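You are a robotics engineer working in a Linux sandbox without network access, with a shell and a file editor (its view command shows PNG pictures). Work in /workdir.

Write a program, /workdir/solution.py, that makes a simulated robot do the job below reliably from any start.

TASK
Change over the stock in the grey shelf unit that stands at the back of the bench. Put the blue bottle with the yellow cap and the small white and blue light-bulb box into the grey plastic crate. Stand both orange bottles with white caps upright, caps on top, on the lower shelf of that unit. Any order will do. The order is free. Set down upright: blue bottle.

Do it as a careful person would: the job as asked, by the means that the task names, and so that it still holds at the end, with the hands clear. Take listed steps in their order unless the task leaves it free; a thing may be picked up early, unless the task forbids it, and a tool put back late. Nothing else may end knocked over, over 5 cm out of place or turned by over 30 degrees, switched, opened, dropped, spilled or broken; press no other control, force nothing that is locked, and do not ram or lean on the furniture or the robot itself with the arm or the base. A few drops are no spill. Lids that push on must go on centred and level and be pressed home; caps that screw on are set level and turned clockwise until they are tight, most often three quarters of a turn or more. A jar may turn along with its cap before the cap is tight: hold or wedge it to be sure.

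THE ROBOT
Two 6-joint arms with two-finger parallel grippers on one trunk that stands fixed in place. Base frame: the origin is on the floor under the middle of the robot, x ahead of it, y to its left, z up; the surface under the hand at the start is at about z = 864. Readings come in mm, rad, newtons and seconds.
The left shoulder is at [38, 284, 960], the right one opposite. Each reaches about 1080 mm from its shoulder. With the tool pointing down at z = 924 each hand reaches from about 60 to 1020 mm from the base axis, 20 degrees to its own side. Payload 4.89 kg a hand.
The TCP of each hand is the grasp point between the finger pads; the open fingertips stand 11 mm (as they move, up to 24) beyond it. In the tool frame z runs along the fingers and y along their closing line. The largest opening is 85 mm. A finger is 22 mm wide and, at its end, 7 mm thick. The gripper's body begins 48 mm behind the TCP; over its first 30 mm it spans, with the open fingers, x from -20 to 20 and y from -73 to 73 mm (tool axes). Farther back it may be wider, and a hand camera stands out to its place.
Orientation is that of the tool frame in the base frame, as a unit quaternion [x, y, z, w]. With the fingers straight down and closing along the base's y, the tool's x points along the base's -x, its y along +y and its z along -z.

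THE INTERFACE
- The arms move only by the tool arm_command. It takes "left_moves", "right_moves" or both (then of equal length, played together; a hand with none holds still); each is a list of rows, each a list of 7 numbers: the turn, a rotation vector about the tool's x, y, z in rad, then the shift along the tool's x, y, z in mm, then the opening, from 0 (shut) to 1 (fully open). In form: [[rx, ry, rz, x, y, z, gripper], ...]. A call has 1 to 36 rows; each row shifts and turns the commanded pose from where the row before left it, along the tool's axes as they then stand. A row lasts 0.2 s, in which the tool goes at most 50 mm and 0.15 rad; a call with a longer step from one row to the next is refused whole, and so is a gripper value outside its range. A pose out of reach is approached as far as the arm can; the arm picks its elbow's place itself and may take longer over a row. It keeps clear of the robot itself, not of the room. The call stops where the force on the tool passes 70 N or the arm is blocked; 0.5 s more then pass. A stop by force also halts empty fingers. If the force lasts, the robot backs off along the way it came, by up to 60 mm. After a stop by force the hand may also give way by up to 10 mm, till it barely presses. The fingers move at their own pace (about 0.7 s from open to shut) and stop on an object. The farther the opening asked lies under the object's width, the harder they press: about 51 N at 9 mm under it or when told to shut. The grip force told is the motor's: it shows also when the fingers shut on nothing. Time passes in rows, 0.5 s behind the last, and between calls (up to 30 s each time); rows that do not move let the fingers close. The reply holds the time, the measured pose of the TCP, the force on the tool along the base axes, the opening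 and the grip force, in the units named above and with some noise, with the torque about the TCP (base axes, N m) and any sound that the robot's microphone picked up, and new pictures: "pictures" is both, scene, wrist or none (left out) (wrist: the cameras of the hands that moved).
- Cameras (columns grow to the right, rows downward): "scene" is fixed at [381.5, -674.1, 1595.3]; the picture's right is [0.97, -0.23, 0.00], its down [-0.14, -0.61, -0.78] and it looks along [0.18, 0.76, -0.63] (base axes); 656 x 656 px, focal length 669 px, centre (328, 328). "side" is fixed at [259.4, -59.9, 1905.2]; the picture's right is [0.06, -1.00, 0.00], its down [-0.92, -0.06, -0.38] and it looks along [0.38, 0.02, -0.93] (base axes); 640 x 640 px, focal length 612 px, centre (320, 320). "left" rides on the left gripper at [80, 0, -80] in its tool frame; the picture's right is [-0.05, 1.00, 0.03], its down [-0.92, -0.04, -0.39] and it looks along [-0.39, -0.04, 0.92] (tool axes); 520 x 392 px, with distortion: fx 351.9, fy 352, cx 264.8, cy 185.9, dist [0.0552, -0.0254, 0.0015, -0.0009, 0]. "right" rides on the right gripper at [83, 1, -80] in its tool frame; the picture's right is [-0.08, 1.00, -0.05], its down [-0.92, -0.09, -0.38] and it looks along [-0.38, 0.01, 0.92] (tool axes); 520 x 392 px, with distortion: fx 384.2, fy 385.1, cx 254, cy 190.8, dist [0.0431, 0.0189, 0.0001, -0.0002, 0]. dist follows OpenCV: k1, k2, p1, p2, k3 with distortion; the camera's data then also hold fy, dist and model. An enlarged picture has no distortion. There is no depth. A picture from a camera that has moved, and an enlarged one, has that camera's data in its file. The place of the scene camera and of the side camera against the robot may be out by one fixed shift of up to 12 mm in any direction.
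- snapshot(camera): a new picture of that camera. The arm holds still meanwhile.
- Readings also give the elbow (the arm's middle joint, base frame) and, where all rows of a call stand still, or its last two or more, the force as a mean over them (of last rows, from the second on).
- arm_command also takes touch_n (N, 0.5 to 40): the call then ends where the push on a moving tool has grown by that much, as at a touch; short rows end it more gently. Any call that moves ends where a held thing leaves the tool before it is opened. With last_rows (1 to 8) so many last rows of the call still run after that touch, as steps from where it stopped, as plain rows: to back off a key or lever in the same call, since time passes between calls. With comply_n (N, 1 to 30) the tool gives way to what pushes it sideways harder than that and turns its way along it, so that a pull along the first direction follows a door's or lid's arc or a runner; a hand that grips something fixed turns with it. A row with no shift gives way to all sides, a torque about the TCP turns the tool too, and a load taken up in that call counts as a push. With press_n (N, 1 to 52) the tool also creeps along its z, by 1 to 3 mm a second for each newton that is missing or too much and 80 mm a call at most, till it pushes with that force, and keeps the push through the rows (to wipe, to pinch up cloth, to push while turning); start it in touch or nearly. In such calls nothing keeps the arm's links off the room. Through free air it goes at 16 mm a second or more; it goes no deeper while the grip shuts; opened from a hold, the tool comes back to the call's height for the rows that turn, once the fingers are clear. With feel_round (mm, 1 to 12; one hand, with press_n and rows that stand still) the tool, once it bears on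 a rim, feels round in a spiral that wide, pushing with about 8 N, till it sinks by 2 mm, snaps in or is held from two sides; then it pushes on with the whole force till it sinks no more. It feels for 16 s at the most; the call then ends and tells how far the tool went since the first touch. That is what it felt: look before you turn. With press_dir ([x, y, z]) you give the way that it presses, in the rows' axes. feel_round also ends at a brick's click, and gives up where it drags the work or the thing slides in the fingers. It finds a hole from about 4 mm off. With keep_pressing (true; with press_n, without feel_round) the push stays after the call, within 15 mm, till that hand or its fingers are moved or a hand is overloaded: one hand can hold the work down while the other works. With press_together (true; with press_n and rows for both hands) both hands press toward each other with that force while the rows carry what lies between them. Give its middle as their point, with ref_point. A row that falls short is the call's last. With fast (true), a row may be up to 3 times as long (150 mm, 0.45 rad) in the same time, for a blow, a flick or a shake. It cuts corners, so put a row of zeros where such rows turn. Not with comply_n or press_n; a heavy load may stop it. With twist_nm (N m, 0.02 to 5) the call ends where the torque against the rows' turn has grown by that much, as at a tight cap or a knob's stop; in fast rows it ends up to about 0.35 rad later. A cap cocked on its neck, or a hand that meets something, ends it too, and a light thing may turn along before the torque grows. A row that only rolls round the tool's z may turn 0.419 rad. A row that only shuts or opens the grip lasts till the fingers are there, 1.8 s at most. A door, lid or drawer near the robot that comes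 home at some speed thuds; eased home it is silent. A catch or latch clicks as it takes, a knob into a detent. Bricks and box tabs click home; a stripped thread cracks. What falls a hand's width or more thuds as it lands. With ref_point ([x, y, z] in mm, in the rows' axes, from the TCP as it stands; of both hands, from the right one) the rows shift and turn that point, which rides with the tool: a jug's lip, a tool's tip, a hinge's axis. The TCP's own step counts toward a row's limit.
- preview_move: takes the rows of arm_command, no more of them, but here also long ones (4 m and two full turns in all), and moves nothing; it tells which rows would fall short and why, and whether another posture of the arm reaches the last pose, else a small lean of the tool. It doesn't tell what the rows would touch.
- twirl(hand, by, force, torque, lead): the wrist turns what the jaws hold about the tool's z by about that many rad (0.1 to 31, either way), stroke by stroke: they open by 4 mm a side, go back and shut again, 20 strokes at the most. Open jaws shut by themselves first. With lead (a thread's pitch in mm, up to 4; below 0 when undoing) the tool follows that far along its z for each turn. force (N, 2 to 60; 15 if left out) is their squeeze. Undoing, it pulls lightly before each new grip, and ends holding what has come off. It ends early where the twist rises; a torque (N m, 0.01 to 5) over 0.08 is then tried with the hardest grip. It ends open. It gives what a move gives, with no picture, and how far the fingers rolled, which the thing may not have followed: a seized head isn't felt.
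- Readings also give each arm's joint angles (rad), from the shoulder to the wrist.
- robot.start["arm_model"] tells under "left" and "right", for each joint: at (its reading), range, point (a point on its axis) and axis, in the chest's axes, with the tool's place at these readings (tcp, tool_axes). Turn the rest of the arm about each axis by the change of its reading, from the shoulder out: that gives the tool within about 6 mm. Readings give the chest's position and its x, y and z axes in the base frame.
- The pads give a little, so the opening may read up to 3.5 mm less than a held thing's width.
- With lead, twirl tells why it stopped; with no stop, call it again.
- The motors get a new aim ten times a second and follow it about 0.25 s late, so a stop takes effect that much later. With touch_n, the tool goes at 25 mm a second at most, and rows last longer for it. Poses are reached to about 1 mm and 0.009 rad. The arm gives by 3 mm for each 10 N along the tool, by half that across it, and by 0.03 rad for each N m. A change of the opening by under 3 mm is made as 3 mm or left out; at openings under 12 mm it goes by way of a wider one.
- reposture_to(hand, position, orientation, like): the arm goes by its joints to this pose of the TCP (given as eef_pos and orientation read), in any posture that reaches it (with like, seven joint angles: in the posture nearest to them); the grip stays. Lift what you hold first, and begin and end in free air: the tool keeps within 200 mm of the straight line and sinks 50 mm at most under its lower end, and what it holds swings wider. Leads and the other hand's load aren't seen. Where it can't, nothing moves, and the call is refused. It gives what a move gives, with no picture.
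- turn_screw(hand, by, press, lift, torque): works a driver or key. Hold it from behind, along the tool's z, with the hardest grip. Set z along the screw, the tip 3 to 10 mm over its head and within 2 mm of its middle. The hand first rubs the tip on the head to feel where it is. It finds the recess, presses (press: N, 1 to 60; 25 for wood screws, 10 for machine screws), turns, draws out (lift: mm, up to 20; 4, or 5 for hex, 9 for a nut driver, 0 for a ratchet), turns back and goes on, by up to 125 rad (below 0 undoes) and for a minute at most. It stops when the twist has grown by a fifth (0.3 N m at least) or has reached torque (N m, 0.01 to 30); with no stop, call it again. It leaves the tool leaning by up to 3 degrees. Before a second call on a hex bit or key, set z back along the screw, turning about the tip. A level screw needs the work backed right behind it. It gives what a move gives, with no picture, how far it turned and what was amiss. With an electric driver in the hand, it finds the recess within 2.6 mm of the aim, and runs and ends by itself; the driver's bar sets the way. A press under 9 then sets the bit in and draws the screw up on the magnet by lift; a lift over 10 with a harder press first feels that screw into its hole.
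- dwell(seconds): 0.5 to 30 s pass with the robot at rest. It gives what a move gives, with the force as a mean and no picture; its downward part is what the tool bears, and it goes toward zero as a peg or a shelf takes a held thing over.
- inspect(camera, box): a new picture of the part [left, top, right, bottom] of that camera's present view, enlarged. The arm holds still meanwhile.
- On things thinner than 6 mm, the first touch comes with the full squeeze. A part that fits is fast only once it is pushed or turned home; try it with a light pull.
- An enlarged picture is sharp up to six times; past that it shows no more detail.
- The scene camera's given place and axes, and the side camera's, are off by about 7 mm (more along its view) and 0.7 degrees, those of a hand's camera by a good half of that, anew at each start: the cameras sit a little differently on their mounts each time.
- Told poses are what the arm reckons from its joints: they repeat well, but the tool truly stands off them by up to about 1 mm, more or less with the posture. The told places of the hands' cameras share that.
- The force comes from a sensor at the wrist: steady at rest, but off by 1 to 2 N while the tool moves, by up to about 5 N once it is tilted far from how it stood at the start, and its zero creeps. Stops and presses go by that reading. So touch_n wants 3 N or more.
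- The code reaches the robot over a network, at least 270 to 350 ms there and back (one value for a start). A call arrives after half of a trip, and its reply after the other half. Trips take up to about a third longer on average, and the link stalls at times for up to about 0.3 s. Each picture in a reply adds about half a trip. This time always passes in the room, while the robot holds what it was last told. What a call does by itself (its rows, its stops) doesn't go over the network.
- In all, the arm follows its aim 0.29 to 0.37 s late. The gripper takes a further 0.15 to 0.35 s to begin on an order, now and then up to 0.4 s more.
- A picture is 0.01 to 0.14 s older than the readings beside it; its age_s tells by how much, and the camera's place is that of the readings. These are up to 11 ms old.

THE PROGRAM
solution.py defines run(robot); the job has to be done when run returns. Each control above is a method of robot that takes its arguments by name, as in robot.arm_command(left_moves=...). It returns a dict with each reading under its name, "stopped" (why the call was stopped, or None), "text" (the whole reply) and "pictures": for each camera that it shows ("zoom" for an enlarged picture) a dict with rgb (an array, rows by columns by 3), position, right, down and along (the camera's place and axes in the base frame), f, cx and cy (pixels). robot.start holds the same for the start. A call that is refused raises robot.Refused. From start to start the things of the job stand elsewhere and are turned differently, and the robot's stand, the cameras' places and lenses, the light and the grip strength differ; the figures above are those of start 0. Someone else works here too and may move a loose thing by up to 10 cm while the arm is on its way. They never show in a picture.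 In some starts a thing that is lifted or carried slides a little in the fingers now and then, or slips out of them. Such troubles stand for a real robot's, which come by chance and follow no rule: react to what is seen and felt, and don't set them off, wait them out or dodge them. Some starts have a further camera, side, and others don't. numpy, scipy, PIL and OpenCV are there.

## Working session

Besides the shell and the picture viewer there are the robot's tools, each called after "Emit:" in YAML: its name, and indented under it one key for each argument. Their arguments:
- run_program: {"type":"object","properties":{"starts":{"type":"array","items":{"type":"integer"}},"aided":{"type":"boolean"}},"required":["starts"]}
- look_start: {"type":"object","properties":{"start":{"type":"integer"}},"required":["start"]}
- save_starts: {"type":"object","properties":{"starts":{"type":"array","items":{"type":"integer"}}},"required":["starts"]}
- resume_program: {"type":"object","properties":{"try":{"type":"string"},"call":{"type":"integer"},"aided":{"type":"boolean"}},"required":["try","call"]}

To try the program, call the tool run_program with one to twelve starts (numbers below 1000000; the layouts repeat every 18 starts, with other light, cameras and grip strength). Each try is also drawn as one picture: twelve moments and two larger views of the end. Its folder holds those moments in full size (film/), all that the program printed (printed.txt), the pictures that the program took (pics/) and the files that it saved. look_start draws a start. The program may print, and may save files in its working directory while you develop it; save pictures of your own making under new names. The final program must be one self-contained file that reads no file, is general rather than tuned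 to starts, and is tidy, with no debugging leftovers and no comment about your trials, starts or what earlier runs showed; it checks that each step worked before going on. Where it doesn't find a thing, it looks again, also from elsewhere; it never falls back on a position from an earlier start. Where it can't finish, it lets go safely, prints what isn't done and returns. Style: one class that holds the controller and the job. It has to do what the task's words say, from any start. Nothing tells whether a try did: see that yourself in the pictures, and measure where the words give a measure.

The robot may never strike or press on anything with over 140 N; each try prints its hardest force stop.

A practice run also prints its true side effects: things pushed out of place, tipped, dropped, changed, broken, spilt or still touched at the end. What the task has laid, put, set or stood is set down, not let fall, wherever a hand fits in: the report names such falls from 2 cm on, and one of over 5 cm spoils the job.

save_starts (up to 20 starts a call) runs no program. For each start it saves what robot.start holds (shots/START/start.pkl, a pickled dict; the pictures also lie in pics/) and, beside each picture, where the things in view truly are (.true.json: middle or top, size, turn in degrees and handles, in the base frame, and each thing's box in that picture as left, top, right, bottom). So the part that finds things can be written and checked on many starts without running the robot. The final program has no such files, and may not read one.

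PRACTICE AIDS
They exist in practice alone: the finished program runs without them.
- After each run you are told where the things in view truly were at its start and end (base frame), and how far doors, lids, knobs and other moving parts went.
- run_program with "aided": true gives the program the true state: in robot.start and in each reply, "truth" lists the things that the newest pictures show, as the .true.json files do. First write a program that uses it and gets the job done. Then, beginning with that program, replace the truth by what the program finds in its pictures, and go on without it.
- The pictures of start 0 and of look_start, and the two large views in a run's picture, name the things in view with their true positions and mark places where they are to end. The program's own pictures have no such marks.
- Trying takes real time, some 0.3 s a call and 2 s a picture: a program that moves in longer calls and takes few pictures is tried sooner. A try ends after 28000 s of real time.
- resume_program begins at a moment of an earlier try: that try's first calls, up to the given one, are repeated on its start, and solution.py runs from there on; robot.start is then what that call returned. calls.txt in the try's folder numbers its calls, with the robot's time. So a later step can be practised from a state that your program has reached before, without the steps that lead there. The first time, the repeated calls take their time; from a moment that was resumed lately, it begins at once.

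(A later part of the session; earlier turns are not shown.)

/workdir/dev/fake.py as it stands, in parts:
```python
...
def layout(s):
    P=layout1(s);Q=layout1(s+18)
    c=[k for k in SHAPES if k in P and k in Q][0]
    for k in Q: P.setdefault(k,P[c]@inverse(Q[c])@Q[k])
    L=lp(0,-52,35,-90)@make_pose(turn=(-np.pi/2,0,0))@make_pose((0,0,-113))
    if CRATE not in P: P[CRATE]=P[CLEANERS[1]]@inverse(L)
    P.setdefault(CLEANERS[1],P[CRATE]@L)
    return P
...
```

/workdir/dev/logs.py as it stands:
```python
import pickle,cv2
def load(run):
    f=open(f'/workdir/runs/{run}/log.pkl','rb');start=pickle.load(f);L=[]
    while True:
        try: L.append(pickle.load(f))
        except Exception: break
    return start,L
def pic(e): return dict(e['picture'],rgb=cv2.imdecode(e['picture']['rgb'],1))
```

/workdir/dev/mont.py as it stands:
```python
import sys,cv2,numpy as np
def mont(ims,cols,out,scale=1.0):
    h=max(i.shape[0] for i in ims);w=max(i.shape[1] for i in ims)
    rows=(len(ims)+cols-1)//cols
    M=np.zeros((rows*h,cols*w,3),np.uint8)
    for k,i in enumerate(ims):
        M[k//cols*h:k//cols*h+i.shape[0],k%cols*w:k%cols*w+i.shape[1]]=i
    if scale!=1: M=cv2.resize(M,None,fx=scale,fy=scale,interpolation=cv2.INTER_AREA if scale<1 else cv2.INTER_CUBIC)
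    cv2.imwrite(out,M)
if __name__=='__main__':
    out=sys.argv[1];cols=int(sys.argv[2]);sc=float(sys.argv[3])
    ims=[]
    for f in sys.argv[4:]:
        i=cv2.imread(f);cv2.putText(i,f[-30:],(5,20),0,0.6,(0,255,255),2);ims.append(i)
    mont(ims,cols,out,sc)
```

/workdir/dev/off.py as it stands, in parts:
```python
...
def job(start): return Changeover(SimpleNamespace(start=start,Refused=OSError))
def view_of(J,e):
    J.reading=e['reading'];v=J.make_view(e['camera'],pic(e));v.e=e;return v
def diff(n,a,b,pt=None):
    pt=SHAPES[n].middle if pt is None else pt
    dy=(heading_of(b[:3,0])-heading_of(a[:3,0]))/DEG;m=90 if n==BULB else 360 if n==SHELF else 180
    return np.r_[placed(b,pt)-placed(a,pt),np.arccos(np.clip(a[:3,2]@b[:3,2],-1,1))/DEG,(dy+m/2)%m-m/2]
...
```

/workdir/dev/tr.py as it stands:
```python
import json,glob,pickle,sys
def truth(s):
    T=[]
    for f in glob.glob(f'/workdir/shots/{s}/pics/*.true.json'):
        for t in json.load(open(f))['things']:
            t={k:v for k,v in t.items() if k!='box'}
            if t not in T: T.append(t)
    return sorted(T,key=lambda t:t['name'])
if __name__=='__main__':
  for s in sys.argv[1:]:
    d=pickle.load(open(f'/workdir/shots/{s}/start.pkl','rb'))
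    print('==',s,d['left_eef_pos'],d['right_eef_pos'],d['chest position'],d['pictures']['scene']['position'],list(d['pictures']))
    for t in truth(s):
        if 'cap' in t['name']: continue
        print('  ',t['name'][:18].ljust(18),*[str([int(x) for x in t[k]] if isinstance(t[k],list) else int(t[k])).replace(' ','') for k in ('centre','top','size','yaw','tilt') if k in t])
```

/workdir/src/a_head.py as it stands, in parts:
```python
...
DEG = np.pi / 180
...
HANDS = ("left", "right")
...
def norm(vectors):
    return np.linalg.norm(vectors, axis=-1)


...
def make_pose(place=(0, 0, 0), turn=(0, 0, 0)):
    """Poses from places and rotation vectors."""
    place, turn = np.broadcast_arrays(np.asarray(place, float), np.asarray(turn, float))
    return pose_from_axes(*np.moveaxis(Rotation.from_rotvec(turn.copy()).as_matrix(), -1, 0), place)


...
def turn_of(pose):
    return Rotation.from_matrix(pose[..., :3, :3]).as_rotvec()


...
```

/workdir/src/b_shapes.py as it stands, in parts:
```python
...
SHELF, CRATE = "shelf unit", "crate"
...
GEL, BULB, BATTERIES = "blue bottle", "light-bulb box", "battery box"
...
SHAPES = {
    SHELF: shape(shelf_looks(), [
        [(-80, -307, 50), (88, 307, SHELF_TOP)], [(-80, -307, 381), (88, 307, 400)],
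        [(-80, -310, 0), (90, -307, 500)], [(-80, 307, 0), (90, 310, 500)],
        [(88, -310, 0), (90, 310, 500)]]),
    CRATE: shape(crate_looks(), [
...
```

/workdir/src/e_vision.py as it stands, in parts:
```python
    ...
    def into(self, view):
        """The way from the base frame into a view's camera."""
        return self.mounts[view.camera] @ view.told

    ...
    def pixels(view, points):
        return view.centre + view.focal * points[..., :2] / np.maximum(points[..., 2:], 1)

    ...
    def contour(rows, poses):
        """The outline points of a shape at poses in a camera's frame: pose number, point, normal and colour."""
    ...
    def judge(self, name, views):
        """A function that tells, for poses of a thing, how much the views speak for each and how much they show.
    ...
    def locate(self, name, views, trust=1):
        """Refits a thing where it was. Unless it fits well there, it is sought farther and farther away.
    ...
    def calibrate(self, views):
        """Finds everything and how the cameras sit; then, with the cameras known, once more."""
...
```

Emit:
run_program:
  starts: [401,402,403,404,405,406]
  aided: true

```text
start 401: the program ran to its end; ended at 333 s after 184 calls; force stops 0; side effects: bath cleaner was dropped, not set down; picture: runs/017_start401/film.png
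truly, at the start (base frame, mm): bathroom cleaner bottle middle [506.0, 184.0, 903.0], turned 55.0 degrees; boxed bulb middle [887.0, 118.0, 995.0], turned -62.0 degrees; tote top [476.0, 142.0, 880.0], turned 145.0 degrees; toilet gel bottle middle [946.0, 274.0, 1032.0], turned 177.0 degrees; bathroom cleaner bottle middle [342.0, -541.0, 981.0], turned -121.0 degrees; bathroom cleaner cap middle [342.0, -541.0, 1082.0], turned -121.0 degrees; print key middle [753.0, -332.0, 970.0], slid to -0.0 (shut 0.0, open 2.0); bathroom cleaner cap middle [422.0, 242.0, 903.0], turned 55.0 degrees; clear key middle [755.0, -387.0, 970.0], slid to -0.0 (shut 0.0, open 2.0); grey tote middle [476.0, 142.0, 923.0], turned 145.0 degrees; battery box middle [444.0, -504.0, 888.0], turned -88.0 degrees; labeller roll lid middle [841.0, -360.0, 974.0], turned to -0.0 degrees (shut 0.0, open 105.0); price labeller middle [804.0, -421.0, 975.0], turned -88.0 degrees
truly, at the end (base frame, mm): bathroom cleaner bottle middle [672.0, 549.0, 31.0], turned -44.0 degrees; boxed bulb middle [887.0, 118.0, 995.0], turned -62.0 degrees; tote top [476.0, 142.0, 880.0], turned 145.0 degrees; toilet gel bottle middle [946.0, 274.0, 1032.0], turned 177.0 degrees; bathroom cleaner bottle middle [342.0, -541.0, 981.0], turned -121.0 degrees; bathroom cleaner cap middle [342.0, -541.0, 1082.0], turned -121.0 degrees; battery box middle [444.0, -504.0, 888.0], turned -88.0 degrees; clear key middle [755.0, -387.0, 970.0], slid to -0.0 (shut 0.0, open 2.0)
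truly, parts that move: print key slides from 0 (shut) to 2 (open) mm: -0 at the start, -0 to -0 on the way, -0 at the end; clear key slides from 0 (shut) to 2 (open) mm: -0 at the start, -0 to -0 on the way, -0 at the end; labeller roll lid turns from 0 (shut) to 105 (open) degrees: -0 at the start, -0 to -0 on the way, -0 at the end; kitchen scale tare button slides from 0 (shut) to 2 (open) mm: -0 at the start, -0 to -0 on the way, -0 at the end; left bench drawer slides from 0 (shut) to 330 (open) mm: 0 at the start, 0 to 0 on the way, 0 at the end
tilt 0.0 yaw 0
transfer: the first orange bottle is not where it was
   g19 #78 ERROR first o* [-385.6  232.3 1286.6] tilt 0.0 yaw 0
#78 g19 first l z215 m-12
   g20 #82 ERROR first o* [-374.7  206.4 1263.2] tilt 0.0 yaw 0
transfer: the first orange bottle is not where it was
   g21 #88 ERROR first o* [-263.4   65.3 1285.8] tilt 0.0 yaw 0
#88 g21 first l z215 m-10
   g22 #92 ERROR first o* [-269.8   70.  1297.3] tilt 0.0 yaw 0
transfer: the first orange bottle is not where it was
   g23 #98 ERROR first o* [-385.9  230.7 1286.4] tilt 0.0 yaw 0
#98 g23 first l z215 m-11
   g24 #102 ERROR first o* [-375.8  206.  1262.5] tilt 0.0 yaw 0
transfer: the first orange bottle is not where it was
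   g25 #108 ERROR first o* [-262.9   64.1 1285.8] tilt 0.0 yaw 0
#108 g25 first l z215 m-10
   g26 #112 ERROR first o* [-269.3   70.4 1297.9] tilt 0.0 yaw 0
transfer: the first orange bottle is not where it was
   g27 #118 ERROR first o* [-315.3  310.8 1116.2] tilt 0.0 yaw 0
#118 g27 first l z215 m-11
   g28 #122 ERROR first o* [-321.2  316.9 1128.6] tilt 0.0 yaw 0
transfer: the first orange bottle is not where it was
   g29 #128 ERROR first o* [-265.    63.8 1287. ] tilt 0.0 yaw 0
#128 g29 first l z215 m-10
   g30 #132 ERROR first o* [-270.8   69.4 1298.6] tilt 0.0 yaw 0
transfer: the first orange bottle is not where it was
   g31 #138 ERROR first o* [-315.2  311.5 1116.5] tilt 0.0 yaw 0
#138 g31 first l z215 m-11
   g32 #142 ERROR first o* [-321.4  317.7 1128.7] tilt 0.0 yaw 0
transfer: the first orange bottle is not where it was
   g33 #148 ERROR first o* [-264.7   63.3 1286.1] tilt 0.0 yaw 0
#148 g33 first l z215 m-10
   g34 #152 ERROR first o* [-270.5   68.8 1297.5] tilt 0.0 yaw 0
transfer: the first orange bottle is not where it was
   g35 #158 ERROR first o* [-316.3  310.6 1115.3] tilt 0.0 yaw 0
#158 g35 first l z215 m-11
   g36 #162 ERROR first o* [-322.9  316.8 1127.3] tilt 0.0 yaw 0
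transfer: the first orange bottle is not where it was
   g37 #168 ERROR first o* [-263.4   63.4 1115.7] tilt 0.0 yaw 0
#168 g37 first l z215 m-10
   g38 #172 ERROR first o* [-294.4  119.7 1184.8] tilt 0.0 yaw 0
transfer: the first orange bottle is not where it was
   g39 #178 ERROR first o* [-559.9  413.7 1115.3] tilt 0.0 yaw 0
#178 g39 first l z215 m-14
   g40 #182 ERROR first o* [-572.9  428.8 1151.5] tilt 0.0 yaw 0
transfer: the first orange bottle is not where it was
Not done: first orange bottle, light-bulb box, blue bottle, second orange bottle
calls 184 robot 332 real 698 cpu 111

start 402: the program ran to its end; ended at 511 s after 279 calls; force stops 0; side effects: none; picture: runs/017_start402/film.png
truly, at the start (base frame, mm): bathroom cleaner bottle middle [601.0, 37.0, 888.0], turned -101.0 degrees; lower display shelf top [908.0, 50.0, 923.0], turned -90.0 degrees; boxed bulb middle [915.0, 44.0, 981.0], turned -5.0 degrees; tote top [611.0, 88.0, 865.0], turned -11.0 degrees; toilet gel bottle middle [957.0, 190.0, 1017.0], turned -37.0 degrees; bathroom cleaner bottle middle [604.0, -198.0, 966.0], turned 104.0 degrees; bathroom cleaner cap middle [604.0, -198.0, 1068.0], turned 104.0 degrees; grey tote middle [611.0, 88.0, 908.0], turned -11.0 degrees; bathroom cleaner cap middle [700.0, 17.0, 888.0], turned -101.0 degrees; battery box middle [432.0, -432.0, 873.0], turned -90.0 degrees
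truly, at the end (base frame, mm): bathroom cleaner bottle middle [906.0, -171.0, 1036.0], turned -108.0 degrees; lower display shelf top [908.0, 50.0, 923.0], turned -90.0 degrees; boxed bulb middle [685.0, 73.0, 923.0]; tote top [610.0, 88.0, 865.0], turned -11.0 degrees; toilet gel bottle middle [494.0, 63.0, 959.0], turned -91.0 degrees; bathroom cleaner bottle middle [885.0, 52.0, 1036.0], turned 103.0 degrees; hand soap box middle [732.0, 814.0, 1338.0], turned -76.0 degrees; hand soap box middle [691.0, 866.0, 1338.0], turned -90.0 degrees; white basket middle [727.0, 867.0, 1348.0], turned -91.0 degrees
truly, parts that move: print key slides from 0 (shut) to 2 (open) mm: -0 at the start, -0 to -0 on the way, -0 at the end; left bench drawer slides from 0 (shut) to 330 (open) mm: 0 at the start, 0 to 0 on the way, 0 at the end; labeller roll lid turns from 0 (shut) to 105 (open) degrees: -0 at the start, -0 to -0 on the way, -0 at the end; clear key slides from 0 (shut) to 2 (open) mm: -0 at the start, -0 to -0 on the way, -0 at the end
#31 g11 secon l z215 m-17
   DROP secon # 48 [597.6  45.6 911.7] h 0
   slack #50+4 0.0 76.2 > 0.0 75.1
transfer: the second orange bottle is not in the hand
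   g15 missing set()
   g15 #60 moved second  [  3.2  -3.9 -23.4] tilt 11.9 yaw 3
   g15 #60 ERROR second  [-0.2  0.1 -0.6] tilt 11.9 yaw 3
#60 g15 secon l z215 m-15
#106 g23 light l z85 m-8
#146 g30 blue  l z184 m-12
   slack #163+1 29.6 0.1 > 29.6 95.3
   g34 #168 moved blue bo* [  0.8   0.2 -13.3] tilt 0.9 yaw 1
   #169 STOP stopped in row 6 (left hand): the held thing left the tool; the commanded pose is now the measured one
carry: stopped in row 6 (left hand): the held thing left the tool; the commanded pose is now the measured one
   g35 #173 moved blue bo* [ 12.4  -1.1 -11.4] tilt 4.6 yaw 3
   g38 #192 moved blue bo [-10.4  -7.2  -4.8] tilt 5.0 yaw 3
#197 g39 first r z215 m-8
   DROP first # 220 [ 696.2 -173.5 1050.8] h 80
carry: left the tool
   slack #222+4 0.0 73.9 > 0.0 73.4
carry: the first orange bottle is not in the hand
   g44 missing set()
   g44 #232 moved first o [ 58.   58.8 -59.8] tilt 76.6 yaw 15
   g44 #232 ERROR first o [ 1.   1.4 -0.6] tilt 76.6 yaw 15
#232 g44 first r z215 m-17
The stock is changed over.
calls 279 robot 509 real 921 cpu 101

start 403: the program ran to its end; ended at 512 s after 278 calls; force stops 0; side effects: none; picture: runs/017_start403/film.png
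truly, at the start (base frame, mm): bathroom cleaner bottle middle [562.0, 30.0, 888.0], turned -178.0 degrees; lower display shelf top [935.0, 163.0, 924.0], turned -92.0 degrees; boxed bulb middle [970.0, 114.0, 981.0], turned -144.0 degrees; tote top [614.0, 31.0, 866.0], turned -88.0 degrees; toilet gel bottle middle [889.0, 224.0, 1018.0], turned 10.0 degrees; bathroom cleaner bottle middle [467.0, -233.0, 967.0], turned -107.0 degrees; bathroom cleaner cap middle [467.0, -233.0, 1068.0], turned -107.0 degrees; bathroom cleaner cap middle [565.0, -72.0, 888.0], turned -178.0 degrees; toilet gel cap middle [889.0, 224.0, 1118.0], turned 10.0 degrees; grey tote middle [614.0, 31.0, 909.0], turned -88.0 degrees
truly, at the end (base frame, mm): bathroom cleaner bottle middle [903.0, -79.0, 1037.0], turned -126.0 degrees; lower display shelf top [935.0, 163.0, 924.0], turned -92.0 degrees; boxed bulb middle [594.0, 102.0, 923.0]; tote top [602.0, 28.0, 866.0], turned -86.0 degrees; toilet gel bottle middle [572.0, -52.0, 960.0], turned -2.0 degrees; bathroom cleaner bottle middle [930.0, 142.0, 1037.0], turned -153.0 degrees; kitchen scale tare button middle [575.0, -721.0, 873.0], slid to -0.0 (shut 0.0, open 2.0)
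truly, parts that move: kitchen scale tare button slides from 0 (shut) to 2 (open) mm: -0 at the start, -0 to -0 on the way, -0 at the end; print key slides from 0 (shut) to 2 (open) mm: -0 at the start, -0 to -0 on the way, -0 at the end; clear key slides from 0 (shut) to 2 (open) mm: -0 at the start, -0 to -0 on the way, -0 at the end; labeller roll lid turns from 0 (shut) to 105 (open) degrees: -0 at the start, -0 to -0 on the way, -0 at the end; left bench drawer slides from 0 (shut) to 330 (open) mm: 0 at the start, 0 to 0 on the way, 0 at the end
#30 g11 secon l z215 m-17
   DROP secon # 47 [570.   49.9 940.6] h 3
   #48 heard: thud
   slack #49+4 0.0 59.5 > 0.0 60.2
transfer: the second orange bottle is not in the hand
   g15 missing set()
   g15 #59 moved second  [ -3.7  -7.  -47.3] tilt 25.7 yaw 2
   g15 #59 ERROR second  [0.5 0.1 1.3] tilt 25.7 yaw 2
#59 g15 secon l z215 m-15
#105 g23 light l z85 m-11
#151 g31 blue  l z184 m-9
   DROP blue  # 173 [ 850.4  180.  1071.1] h 107
   #174 heard: thud
carry: left the tool
   slack #175+4 0.0 62.9 > 0.0 63.7
carry: the blue bottle is not in the hand
   g36 missing set()
   g36 #184 moved blue bo [-85.3  64.9 -88.1] tilt 92.6 yaw 37
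   g36 #184 moved light-b [-17.6  -4.4  -0.6] tilt 0.3 yaw 3
   g36 #184 ERROR blue bo [ -9.7   7.9 -13.1] tilt 92.6 yaw 37
#184 g36 blue  l z184 m-17
#231 g44 first r z150 m-9
The stock is changed over.
calls 278 robot 510 real 914 cpu 99

start 404: the program ran to its end; ended at 1463 s after 737 calls; force stops 0; side effects: none; picture: runs/017_start404/film.png
truly, at the start (base frame, mm): bathroom cleaner bottle middle [586.0, 121.0, 885.0], turned 153.0 degrees; lower display shelf top [1022.0, -113.0, 920.0], turned -97.0 degrees; boxed bulb middle [970.0, -376.0, 978.0], turned -29.0 degrees; tote top [632.0, 98.0, 862.0], turned -117.0 degrees; toilet gel bottle middle [1050.0, -136.0, 1014.0], turned 139.0 degrees; bathroom cleaner bottle middle [513.0, -264.0, 963.0], turned -169.0 degrees; bathroom cleaner cap middle [513.0, -264.0, 1065.0], turned -169.0 degrees; bathroom cleaner cap middle [540.0, 31.0, 885.0], turned 153.0 degrees; grey tote middle [632.0, 98.0, 905.0], turned -117.0 degrees; battery box middle [590.0, -494.0, 870.0], turned -97.0 degrees
truly, at the end (base frame, mm): bathroom cleaner bottle middle [734.0, -277.0, 963.0], turned 146.0 degrees; lower display shelf top [1022.0, -113.0, 920.0], turned -97.0 degrees; boxed bulb middle [970.0, -376.0, 978.0], turned -29.0 degrees; tote top [633.0, 97.0, 862.0], turned -117.0 degrees; toilet gel bottle middle [1050.0, -136.0, 1014.0], turned 139.0 degrees; bathroom cleaner bottle middle [513.0, -264.0, 963.0], turned -169.0 degrees; bathroom cleaner cap middle [513.0, -264.0, 1065.0], turned -169.0 degrees; battery box middle [590.0, -494.0, 870.0], turned -97.0 degrees; clear key middle [798.0, -595.0, 952.0], slid to -0.0 (shut 0.0, open 2.0); print key middle [804.0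, -540.0, 952.0], slid to -0.0 (shut 0.0, open 2.0); bathroom cleaner cap middle [734.0, -277.0, 1065.0], turned 146.0 degrees; price labeller middle [842.0, -635.0, 958.0], turned -97.0 degrees; labeller roll lid middle [887.0, -580.0, 956.0], turned to -0.0 degrees (shut 0.0, open 105.0)
truly, parts that move: print key slides from 0 (shut) to 2 (open) mm: -0 at the start, -0 to -0 on the way, -0 at the end; clear key slides from 0 (shut) to 2 (open) mm: -0 at the start, -0 to -0 on the way, -0 at the end; left bench drawer slides from 0 (shut) to 330 (open) mm: 0 at the start, 0 to 0 on the way, 0 at the end; labeller roll lid turns from 0 (shut) to 105 (open) degrees: -0 at the start, -0 to -0 on the way, -0 at the end
6   0.9 -15.9] tilt 0.2 yaw 0
   g95 #702 ERROR light-b [  0.8   0.8 -14.6] tilt 0.1 yaw 1
   g95 #702 ERROR second  [  1.7  -2.6 -12.9] tilt 0.2 yaw -2
transfer: the first orange bottle is not where it was
   g96 #708 ERROR first o [  0.2  -0.9 -14.2] tilt 0.6 yaw 3
   g96 #708 ERROR shelf u [  0.6   0.9 -15.9] tilt 0.2 yaw 0
   g96 #708 ERROR light-b [  0.8   0.8 -14.6] tilt 0.1 yaw 1
   g96 #708 ERROR second  [  1.7  -2.6 -12.9] tilt 0.2 yaw -2
#708 g96 first l z150 m-10
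   g97 #712 ERROR first o [  3.7  -2.3 -14.1] tilt 0.6 yaw 6
   g97 #712 ERROR shelf u [  0.6   0.9 -15.9] tilt 0.2 yaw 0
   g97 #712 ERROR light-b [  0.8   0.8 -14.6] tilt 0.1 yaw 1
   g97 #712 ERROR second  [  1.7  -2.6 -12.9] tilt 0.2 yaw -2
   g98 #716 ERROR first o [  3.7  -2.3 -14.1] tilt 0.6 yaw 6
   g98 #716 ERROR shelf u [  0.6   0.9 -15.9] tilt 0.2 yaw 0
   g98 #716 ERROR light-b [  0.8   0.8 -14.6] tilt 0.1 yaw 1
   g98 #716 ERROR second  [  1.7  -2.6 -12.9] tilt 0.2 yaw -2
   g99 #720 ERROR first o [ -0.4  -1.4 -15. ] tilt 1.8 yaw -1
   g99 #720 ERROR shelf u [  0.6   0.9 -15.9] tilt 0.2 yaw 0
   g99 #720 ERROR light-b [  0.8   0.8 -14.6] tilt 0.1 yaw 1
   g99 #720 ERROR second  [  1.7  -2.6 -12.9] tilt 0.2 yaw -2
transfer: the first orange bottle is not where it was
   g100 #726 ERROR first o [  0.8   0.8 -13.9] tilt 0.6 yaw -0
   g100 #726 ERROR shelf u [  0.6   0.9 -15.9] tilt 0.2 yaw 0
   g100 #726 ERROR light-b [  0.8   0.8 -14.6] tilt 0.1 yaw 1
   g100 #726 ERROR second  [  1.7  -2.6 -12.9] tilt 0.2 yaw -2
#726 g100 first l z150 m-10
   g101 #730 ERROR first o [  4.2  -1.4 -13.7] tilt 0.6 yaw 5
   g101 #730 ERROR shelf u [  0.6   0.9 -15.9] tilt 0.2 yaw 0
   g101 #730 ERROR light-b [  0.8   0.8 -14.6] tilt 0.1 yaw 1
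   g101 #730 ERROR second  [  1.7  -2.6 -12.9] tilt 0.2 yaw -2
   g102 #734 ERROR first o [  5.2  -1.8 -13.6] tilt 0.6 yaw 4
   g102 #734 ERROR shelf u [  0.6   0.9 -15.9] tilt 0.2 yaw 0
   g102 #734 ERROR light-b [  0.8   0.8 -14.6] tilt 0.1 yaw 1
   g102 #734 ERROR second  [  1.7  -2.6 -12.9] tilt 0.2 yaw -2
   #735 STOP stopped in row 5 (left hand): the force on the tool changed by as much as was asked; the commanded pose now lies on the row's line, as far along as th
transfer: stopped in row 5 (left hand): the force on the tool changed by as much as was asked; the commanded pose now lies on the row's line, as far along as the tool got
Not done: light-bulb box, blue bottle, first orange bottle, second orange bottle
calls 737 robot 1463 real 2946 cpu 346

start 405: the program ran to its end; ended at 481 s after 259 calls; force stops 0; side effects: bulb box tipped; bulb box was dropped, not set down; boxed bulb was let fall 6 cm into its place; picture: runs/017_start405/film.png
truly, at the start (base frame, mm): bathroom cleaner bottle middle [541.0, 123.0, 896.0], turned -129.0 degrees; lower display shelf top [969.0, 179.0, 932.0], turned -87.0 degrees; boxed bulb middle [990.0, 26.0, 989.0], turned -111.0 degrees; tote top [574.0, 163.0, 874.0], turned -39.0 degrees; toilet gel bottle middle [962.0, 158.0, 1026.0], turned 48.0 degrees; bathroom cleaner bottle middle [614.0, -182.0, 975.0], turned 82.0 degrees; bathroom cleaner cap middle [614.0, -182.0, 1076.0], turned 82.0 degrees; grey tote middle [574.0, 163.0, 917.0], turned -39.0 degrees; bathroom cleaner cap middle [620.0, 59.0, 896.0], turned -129.0 degrees
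truly, at the end (base frame, mm): bathroom cleaner bottle middle [940.0, 376.0, 1045.0], turned -87.0 degrees; lower display shelf top [969.0, 179.0, 932.0], turned -87.0 degrees; boxed bulb middle [633.0, 49.0, 904.0]; tote top [589.0, 131.0, 874.0], turned -39.0 degrees; toilet gel bottle middle [534.0, 222.0, 968.0], turned 33.0 degrees; bathroom cleaner bottle middle [954.0, -2.0, 1045.0], turned 82.0 degrees; toilet gel cap middle [534.0, 222.0, 1069.0], turned 33.0 degrees; kitchen scale tare button middle [652.0, -755.0, 881.0], slid to -0.0 (shut 0.0, open 2.0); kitchen scale middle [735.0, -695.0, 871.0], turned -87.0 degrees; battery box middle [515.0, -324.0, 882.0], turned -87.0 degrees
truly, parts that move: print key slides from 0 (shut) to 2 (open) mm: -0 at the start, -0 to -0 on the way, -0 at the end; left bench drawer slides from 0 (shut) to 330 (open) mm: 0 at the start, 0 to 0 on the way, 0 at the end; clear key slides from 0 (shut) to 2 (open) mm: -0 at the start, -0 to -0 on the way, -0 at the end; labeller roll lid turns from 0 (shut) to 105 (open) degrees: -0 at the start, -0 to -0 on the way, -0 at the end; kitchen scale tare button slides from 0 (shut) to 2 (open) mm: -0 at the start, -0 to -0 on the way, -0 at the end
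#30 g11 secon l z215 m-16
   DROP secon # 48 [529.1 142.8 955.9] h 6
   #50 heard: thud
   slack #50+4 0.0 27.0 > 0.0 27.0
transfer: the second orange bottle is not in the hand
   g15 missing set()
   g15 #60 moved second  [  8.7 -13.5 -50.8] tilt 28.4 yaw 2
   g15 #60 ERROR second  [-0.1 -0.6  1.9] tilt 28.4 yaw 2
#60 g15 secon l z215 m-14
#106 g23 light l z85 m-14
   g25 #115 moved light-b [ 32.9 -41.4  -0.6] tilt 0.1 yaw 9
transfer: the light-bulb box is not where it was
#121 g26 light l z85 m-10
   DROP light # 142 [ 930.4   12.8 1024.9] h 34
carry: left the tool
   #154 STOP stopped in row 8 (left hand): the held thing left the tool; the commanded pose is now the measured one
carry: stopped in row 8 (left hand): the held thing left the tool; the commanded pose is now the measured one
   slack #154+4 54.5 0.0 > 41.2 0.1
carry: the light-bulb box is not in the hand
   g33 #164 moved crate [ 15.  -32.4  -0.9] tilt 0.1 yaw 0
   g33 #164 ERROR light-b [-22.9  39.4  28.9] tilt 0.1 yaw 40
   g35 missing set()
   g35 #169 moved light-b [ 24.5 -40.8 -28.7] tilt 90.0 yaw -40
   g35 #169 ERROR light-b [ 1.6 -1.4  0.3] tilt 90.0 yaw -0
#169 g35 blue  l z184 m-10
   g36 #174 ERROR light-b [ 1.6 -1.4  0.3] tilt 90.0 yaw -0
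   g37 #178 ERROR light-b [ 1.6 -1.4  0.3] tilt 90.0 yaw -0
   g38 #182 ERROR light-b [ 1.6 -1.4  0.3] tilt 90.0 yaw -0
   g39 #190 ERROR light-b [ 1.6 -1.4  0.3] tilt 90.0 yaw -0
   g40 #195 ERROR light-b [ 1.6 -1.4  0.3] tilt 90.0 yaw -0
   g41 #200 ERROR light-b [ 1.6 -1.4  0.3] tilt 90.0 yaw -0
   g42 #209 ERROR light-b [ 1.6 -1.4  0.3] tilt 90.0 yaw -0
   g43 #214 ERROR light-b [ 1.6 -1.4  0.3] tilt 90.0 yaw -0
#214 g43 first r z215 m-9
   g44 #219 ERROR light-b [ 1.6 -1.4  0.3] tilt 90.0 yaw -0
   g45 #223 ERROR light-b [ 1.6 -1.4  0.3] tilt 90.0 yaw -0
   g46 #227 ERROR light-b [ 1.6 -1.4  0.3] tilt 90.0 yaw -0
   g47 #235 ERROR light-b [ 1.6 -1.4  0.3] tilt 90.0 yaw -0
   g48 #240 ERROR light-b [ 1.6 -1.4  0.3] tilt 90.0 yaw -0
   g49 #245 ERROR light-b [ 1.6 -1.4  0.3] tilt 90.0 yaw -0
   g50 #254 ERROR light-b [ 1.6 -1.4  0.3] tilt 90.0 yaw -0
   g51 #259 ERROR light-b [ 1.6 -1.4  0.3] tilt 90.0 yaw -0
The stock is changed over.
calls 259 robot 479 real 831 cpu 108

start 406: the program ran to its end; ended at 489 s after 274 calls; force stops 0; side effects: none; picture: runs/017_start406/film.png
truly, at the start (base frame, mm): bathroom cleaner bottle middle [649.0, 64.0, 888.0], turned -100.0 degrees; lower display shelf top [981.0, 103.0, 923.0], turned -92.0 degrees; boxed bulb middle [975.0, 125.0, 981.0], turned -104.0 degrees; tote top [658.0, 115.0, 865.0], turned -10.0 degrees; toilet gel bottle middle [991.0, 231.0, 1017.0], turned -164.0 degrees; bathroom cleaner bottle middle [629.0, -211.0, 966.0], turned -82.0 degrees; bathroom cleaner cap middle [629.0, -211.0, 1068.0], turned -82.0 degrees; battery box middle [388.0, -307.0, 873.0], turned -92.0 degrees
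truly, at the end (base frame, mm): bathroom cleaner bottle middle [946.0, -76.0, 1036.0], turned -133.0 degrees; lower display shelf top [981.0, 103.0, 923.0], turned -92.0 degrees; boxed bulb middle [733.0, 97.0, 923.0]; tote top [657.0, 115.0, 865.0], turned -10.0 degrees; toilet gel bottle middle [568.0, 167.0, 959.0], turned -132.0 degrees; bathroom cleaner bottle middle [956.0, 123.0, 1036.0], turned -138.0 degrees; hand soap box middle [809.0, 850.0, 1338.0], turned -65.0 degrees; clear key middle [798.0, -396.0, 955.0], slid to -0.0 (shut 0.0, open 2.0); hand soap box middle [798.0, 928.0, 1338.0], turned -92.0 degrees
truly, parts that move: print key slides from 0 (shut) to 2 (open) mm: -0 at the start, -0 to -0 on the way, -0 at the end; clear key slides from 0 (shut) to 2 (open) mm: -0 at the start, -0 to -0 on the way, -0 at the end; labeller roll lid turns from 0 (shut) to 105 (open) degrees: -0 at the start, -0 to -0 on the way, -0 at the end; left bench drawer slides from 0 (shut) to 330 (open) mm: 0 at the start, 0 to 0 on the way, 0 at the end
#30 g11 secon l z215 m-16
   DROP secon # 48 [622.  77. 955.] h 7
   #49 heard: thud
   slack #50+4 0.0 56.5 > 0.0 56.7
transfer: the second orange bottle is not in the hand
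   g15 missing set()
   g15 #60 moved second  [ 11.6  -6.1 -60.6] tilt 34.1 yaw 3
   g15 #60 ERROR second  [ 0.   0.3 -1.5] tilt 34.1 yaw 3
#60 g15 secon l z215 m-14
#106 g23 light l z85 m-19
   w 54.7 N 4.0
   DROP light # 128 [ 904.1  116.3 1038.1] h 58
carry: left the tool
   slack #130+4 54.4 0.0 > 41.2 0.0
carry: the light-bulb box is not in the hand
   g28 missing set()
   g28 #139 moved light-b [-41.9  16.8 -21.4] tilt 26.7 yaw 14
   g28 #139 ERROR light-b [ 1.1  7.2 -6.4] tilt 26.7 yaw 6
#139 g28 light l z85 m-9
   g29 #144 ERROR light-b [ 2.3  1.6 -2.7] tilt 28.7 yaw 0
   g30 #148 ERROR light-b [ 2.3  1.3 -1.6] tilt 28.5 yaw -1
   g31 #152 ERROR light-b [ 1.8  1.5 -2.1] tilt 29.4 yaw 0
#179 g35 blue  l z184 m-10
#224 g43 first r z150 m-9
The stock is changed over.
calls 274 robot 487 real 873 cpu 97
```

```bash
cd /workdir; head -12 runs/017_start401/printed.txt | cut -c1-170; grep -v ERROR runs/017_start404/printed.txt | head -12 | cut -c1-150; cat > /tmp/c404.py <<'EOF'
exec(open('/workdir/dev/off.py').read())
run=sys.argv[1];st,L=load(run);J=job(st)
V=[view_of(J,e) for e in L if not e['surveyed']]
T={}
for v in V: T.update(v.e['truth'])
J.locate(SHELF,[v for v in V if v.e["group"]==1],trust=0);print('first',diff(SHELF,T[SHELF],J.poses[SHELF]))
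fit=J.fit
def f(poses,views,reaches,cameras=()):
    if not cameras: return fit(poses,views,reaches)
    sh=lambda P:' '.join(n[:1]+str(min((diff(n,T[m],P[n])[:3] for m in T if SHAPES[m] is SHAPES[n]),key=norm).round()) for n in P if n in T)
    print('in ',sh(poses));P=fit(poses,views,reaches,cameras);print('out',sh(P));print({c:(turn_of(m).round(3)/DEG,m[:3,3]) for c,m in J.mounts.items()});return P
J.fit=f;J.calibrate(V)
N=[e for e in L if e['surveyed']][0];print('run',{c:(turn_of(m).round(3)/DEG,m[:3,3]) for c,m in N['mounts'].items()})
J.mounts=N['mounts'];J.poses=N['poses'];ims=[]
for v in V:
    im=np.uint8(255*(v.rgb[...,::-1].clip(0,255)/255)**.8)
    for n,P in J.poses.items():
        _,p,_,_=J.contour(SHAPES[n].outline,(J.into(v)@P)[None])
        for q in J.pixels(v,p[p[:,2]>10]): cv2.circle(im,tuple(int(a) for a in (q*16).clip(-9999,99999)),20,(255,0,255),-1,cv2.LINE_AA,4)
    ims.append(cv2.resize(im,(400,300)))
mont(ims,4,'/workdir/pics/see.png')
EOF
python3 /tmp/c404.py 017_start404
```

```text
#30 g11 first l z215 m-18
   DROP first # 48 [501.8 178.2 912.8] h -0
transfer: left the tool
   g15 #57 moved first o* [  4.7 -12.1 -13.5] tilt 5.3 yaw -1
#57 g15 first l z215 m-10
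   #58 heard: thud, thud, thud
   g16 #62 ERROR first o* [-294.5  120.  1185.1] tilt 0.0 yaw 0
transfer: the first orange bottle is not where it was
   g17 #68 ERROR first o* [-560.7  414.4 1114.2] tilt 0.0 yaw 0
#68 g17 first l z215 m-14
   g18 #72 ERROR first o* [-574.3  428.6 1151.4] tilt 0.0 yaw 0
transfer: the first orange bottle is not where it was
   not found {'second orange bottle'}
   g11 missing set()
#31 g11 first l z215 m-19
   DROP first # 48 [601.7 136.6 937.4] h 5
   #49 heard: thud
   slack #50+4 0.0 36.6 > 0.0 36.1
transfer: the first orange bottle is not in the hand
   g15 missing set()
   g15 #60 moved first o [ -9.5  -3.6 -47.7] tilt 26.7 yaw 2
#60 g15 first l z215 m-16
   set down #109 (17) dz -0.3 dF [ 2.2 -1.6  3. ]
set_down: the first orange bottle met no support
first [-12.4   3.9  -3.1   0.2   0.1]
in  s[-17.  -7.   1.] c[ 4. -0. -6.] b[ 1. -0. -0.] b[-5. -0. -3.]
out s[-5.  8. -1.] c[ 0.  0. -3.] b[-5.  1. -2.] b[-1.  4. -1.]
{'scene': (array([-1.3,  1. ,  0.2]), array([  3.8,  -6.9, -12.5])), 'right': (array([ 0.2, -0.7, -0.3]), array([1.1, 4. , 4.6])), 'left': (array([ 0.2, -0.2, -0.1]), array([5.1, 3.7, 4.9])), 'side': (array([ 0.4, -0.1, -0.2]), array([ -1.8,  17.4, -20.4]))}
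in  s[-5.  8. -1.] c[ 0.  0. -3.] b[-5.  1. -2.] b[-1.  4. -1.] f[-3.  6.  1.] s[-4.  6. -3.] l[-5.  5. -0.]
out s[ 2.  1. -1.] c[ 1. -0. -2.] b[ 1.  0. -1.] b[ 1. -1. -1.] f[-0.  1.  0.] s[ 0.  2. -3.] l[ 1.  0. -0.]
{'scene': (array([-1.1,  1.1,  0.3]), array([ 2.3, -4.6,  1. ])), 'right': (array([-0.2,  0.2, -0.1]), array([-3.2, -1.4, -5.7])), 'left': (array([ 0.3, -0.2,  0. ]), array([ 4.4,  2.2, -4.5])), 'side': (array([ 0.1, -0.3, -0.1]), array([ 0.9, 14. , -8.5]))}
run {'scene': (array([-1.5,  0.3,  1.3]), array([ 16.3, -12.4, -19.2])), 'right': (array([-0.1,  0.1, -0.1]), array([-3. , -1.1, -5.5])), 'left': (array([ 0.4, -0.2, -0.1]), array([ 4.9,  2.2, -4.9])), 'side': (array([ 0.1, -0.2, -0.2]), array([-3.1, 14.6, -8.6]))}
```

View /workdir/pics/see.png

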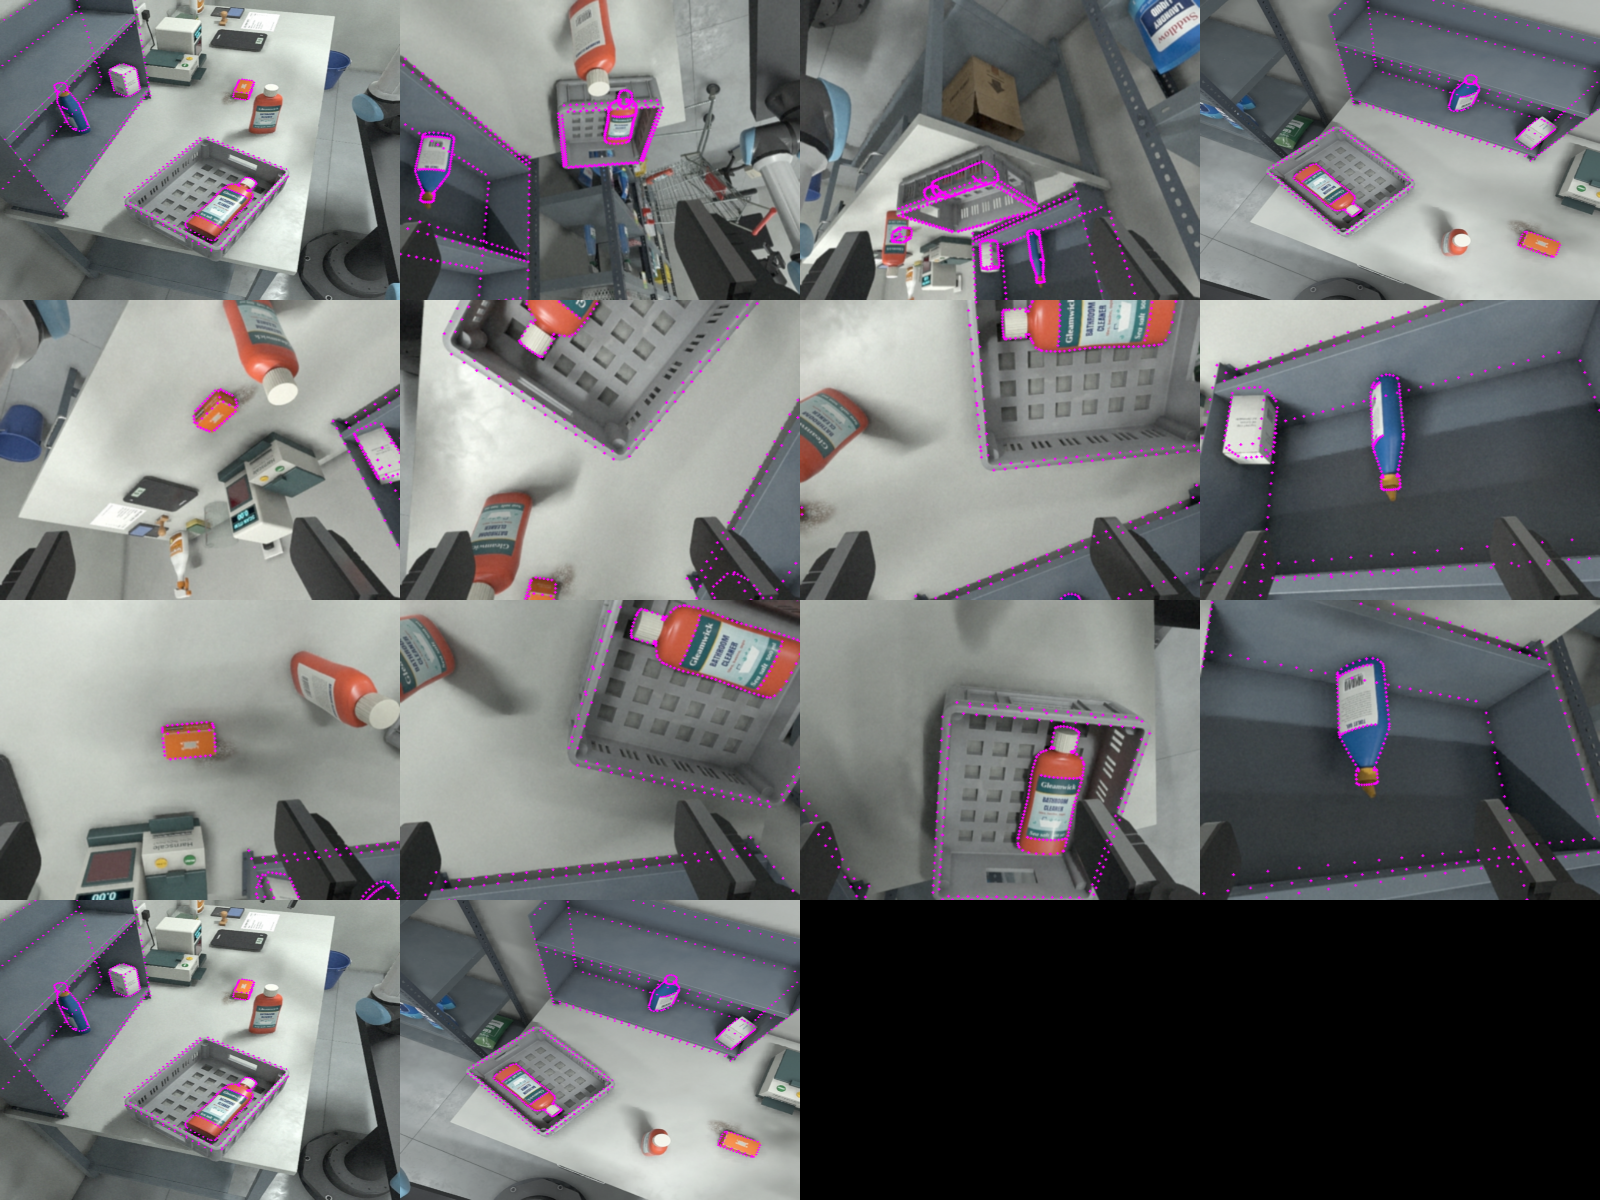

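```bash
cd /workdir; cat > dev/mk_surveys.py <<'EOF'
"""collect the survey views of every logged run, with true poses and mounts fitted to them"""
exec(open('/workdir/dev/off.py').read())
from fake import layout
os.makedirs('/workdir/dev/surveys',exist_ok=True);M={}
for p in sorted(glob.glob('/workdir/runs/*/log.pkl')):
    run=p.split('/')[-2];out=f'/workdir/dev/surveys/{run}.pkl'
    if run<'009': continue
    if not os.path.exists(out):
        st,L=load(run);E=[e for e in L if e['group']<=10]
        if len(E)<11: continue
        J=job(st);T=layout(int(run.split('start')[1])%18);V=[view_of(J,e) for e in E]
        J.poses=dict(T);J.surveyed=True;fr=J.freedom;J.freedom=lambda n,P:(fr(n,P)[0],fr(n,P)[1]*.02)
        J.fit(dict(T),V,(30,25,20,14,10,7,5,4),list(J.cameras))
        pickle.dump((st,E,T,J.mounts),open(out,'wb'))
    for c,m in pickle.load(open(out,'rb'))[3].items(): M.setdefault(c in HANDS,[]).append(np.r_[turn_of(m)/DEG,m[:3,3]])
np.set_printoptions(precision=2)
for k,v in M.items(): print(k,len(v),np.sqrt(np.mean(np.square(v),0)),np.abs(v).max(0))
EOF
python3 dev/mk_surveys.py
cat > dev/t_cal.py <<'EOF'
"""t_cal.py scale seeds...: survey with fresh camera errors"""
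exec(open('/workdir/dev/off.py').read())
F=sorted(glob.glob('/workdir/dev/surveys/*.pkl'));scale=float(sys.argv[1])
for seed in map(int,sys.argv[2:]):
    st,E,T,M=pickle.load(open(F[seed%1000%len(F)],'rb'));J=job(st);r=np.random.default_rng(seed);J.random=r;t=time.time()
    noside=r.random()<.5;V=[view_of(J,e) for e in E if not(noside and e['camera']=='side')]
    for c in M:
        e=r.normal(size=6)*scale*((.25,.25,.25,2.5,2.5,3.5) if c in HANDS else (.5,.5,.5,6,6,9))
        for v in V:
            if v.camera==c and scale: v.told=make_pose(e[3:],e[:3]*DEG)@M[c]@v.told
    err=lambda n,P:min((diff(n,T[m],P[n]) for m in T if SHAPES[m] is SHAPES[n]),key=lambda d:norm(d[:3]),default=np.zeros(5))
    J.locate(SHELF,[v for v in V if v.e["group"]==1],trust=0)
    s='%d %s%s'%(seed,F[seed%1000%len(F)][-7:-4],'-'*noside)
    if SHELF in J.missing: print('!!!',s,'no shelf %.2f'%J.trace[0].quality,err(SHELF,{SHELF:J.trace[0].pose}),flush=True);continue
    s+=' first %.0f'%norm(err(SHELF,J.poses)[:3]);fit=J.fit
    def f(poses,views,reaches,cameras=()):
        global s
        P=fit(poses,views,reaches,cameras)
        if cameras: s+=' |'+' '.join('%.0f'%norm(err(n,P)[:3]) if n in P else '-' for n in SHAPES)
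        return P
    J.fit=f;J.calibrate(V)
    D=np.array([err(n,J.poses) for n in J.poses]);bad=J.missing-{BATTERIES} or norm(D[:,:3]).max()>5 or abs(D[:,3:]).max()>4
    q=[(lambda e,a:e/(a+.05))(*J.judge(n,V)(J.poses[n][None],3)[:,0]) if n in J.poses else 0 for n in SHAPES]
    print('!!!'*bool(bad),s,' q',' '.join('%.0f'%(100*x) for x in q),'%.0fs'%(time.time()-t),flush=True)
EOF
cat > dev/par.sh <<'EOF'
#!/bin/bash
# par.sh "command" first last
cd /workdir; $1 $(seq $2 2 $3) > /tmp/a.txt 2>&1 & $1 $(seq $(($2+1)) 2 $3) > /tmp/b.txt 2>&1; wait; cat /tmp/a.txt /tmp/b.txt > /tmp/all.txt
echo "$(grep -c . /tmp/all.txt) cases, $(grep -c '!!!' /tmp/all.txt) bad"; grep '!!!\|Error' /tmp/all.txt
EOF
chmod +x dev/par.sh; ls dev/surveys | wc -l
```

```text
False 70 [0.41 0.35 0.28 6.92 7.48 6.92] [ 1.59  1.16  0.81 21.15 33.56 17.59]
True 70 [0.28 0.26 0.25 2.76 2.47 5.09] [ 0.72  0.75  0.57  5.86  7.92 11.15]
35
```

```bash
cd /workdir; dev/par.sh "python3 dev/t_cal.py 1.5" 0 17; head -5 /tmp/all.txt
```

```text
18 cases, 6 bad
!!! 6 109 first 32 |27 12 - - - - 13 |26 12 - - - - 12  q 15 51 0 0 0 0 47 84s
!!! 8 111- no shelf 0.10 [-34.7 -31.7   6.8   0.3   2.3]
!!! 14 205 no shelf 0.10 [ 21.9 -15.7   3.8   0.2  -1.4]
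!!! 16 213 first 11 |3 2 - - - - 3 |2 2 1 - 2 2 3  q 16 54 30 0 33 31 48 70s
!!! 11 116- first 27 |5 3 - - 4 4 6 |4 2 3 3 3 4 5  q 26 68 46 44 59 53 82 41s
!!! 13 202 first 28 |32 1 - - - - 1 |30 2 1 1 - - 1  q 15 48 32 31 0 0 66 83s
 0 100 first 13 |1 2 - 1 1 1 2 |1 2 1 1 1 1 2  q 25 70 47 47 62 47 74 49s
 2 102- first 15 |4 2 3 - 4 3 0 |4 2 2 3 3 3 0  q 25 63 44 41 51 52 76 43s
 4 104 first 22 |1 1 - - 1 - 2 |1 1 1 2 1 0 2  q 26 65 46 40 60 42 78 63s
!!! 6 109 first 32 |27 12 - - - - 13 |26 12 - - - - 12  q 15 51 0 0 0 0 47 84s
!!! 8 111- no shelf 0.10 [-34.7 -31.7   6.8   0.3   2.3]
```

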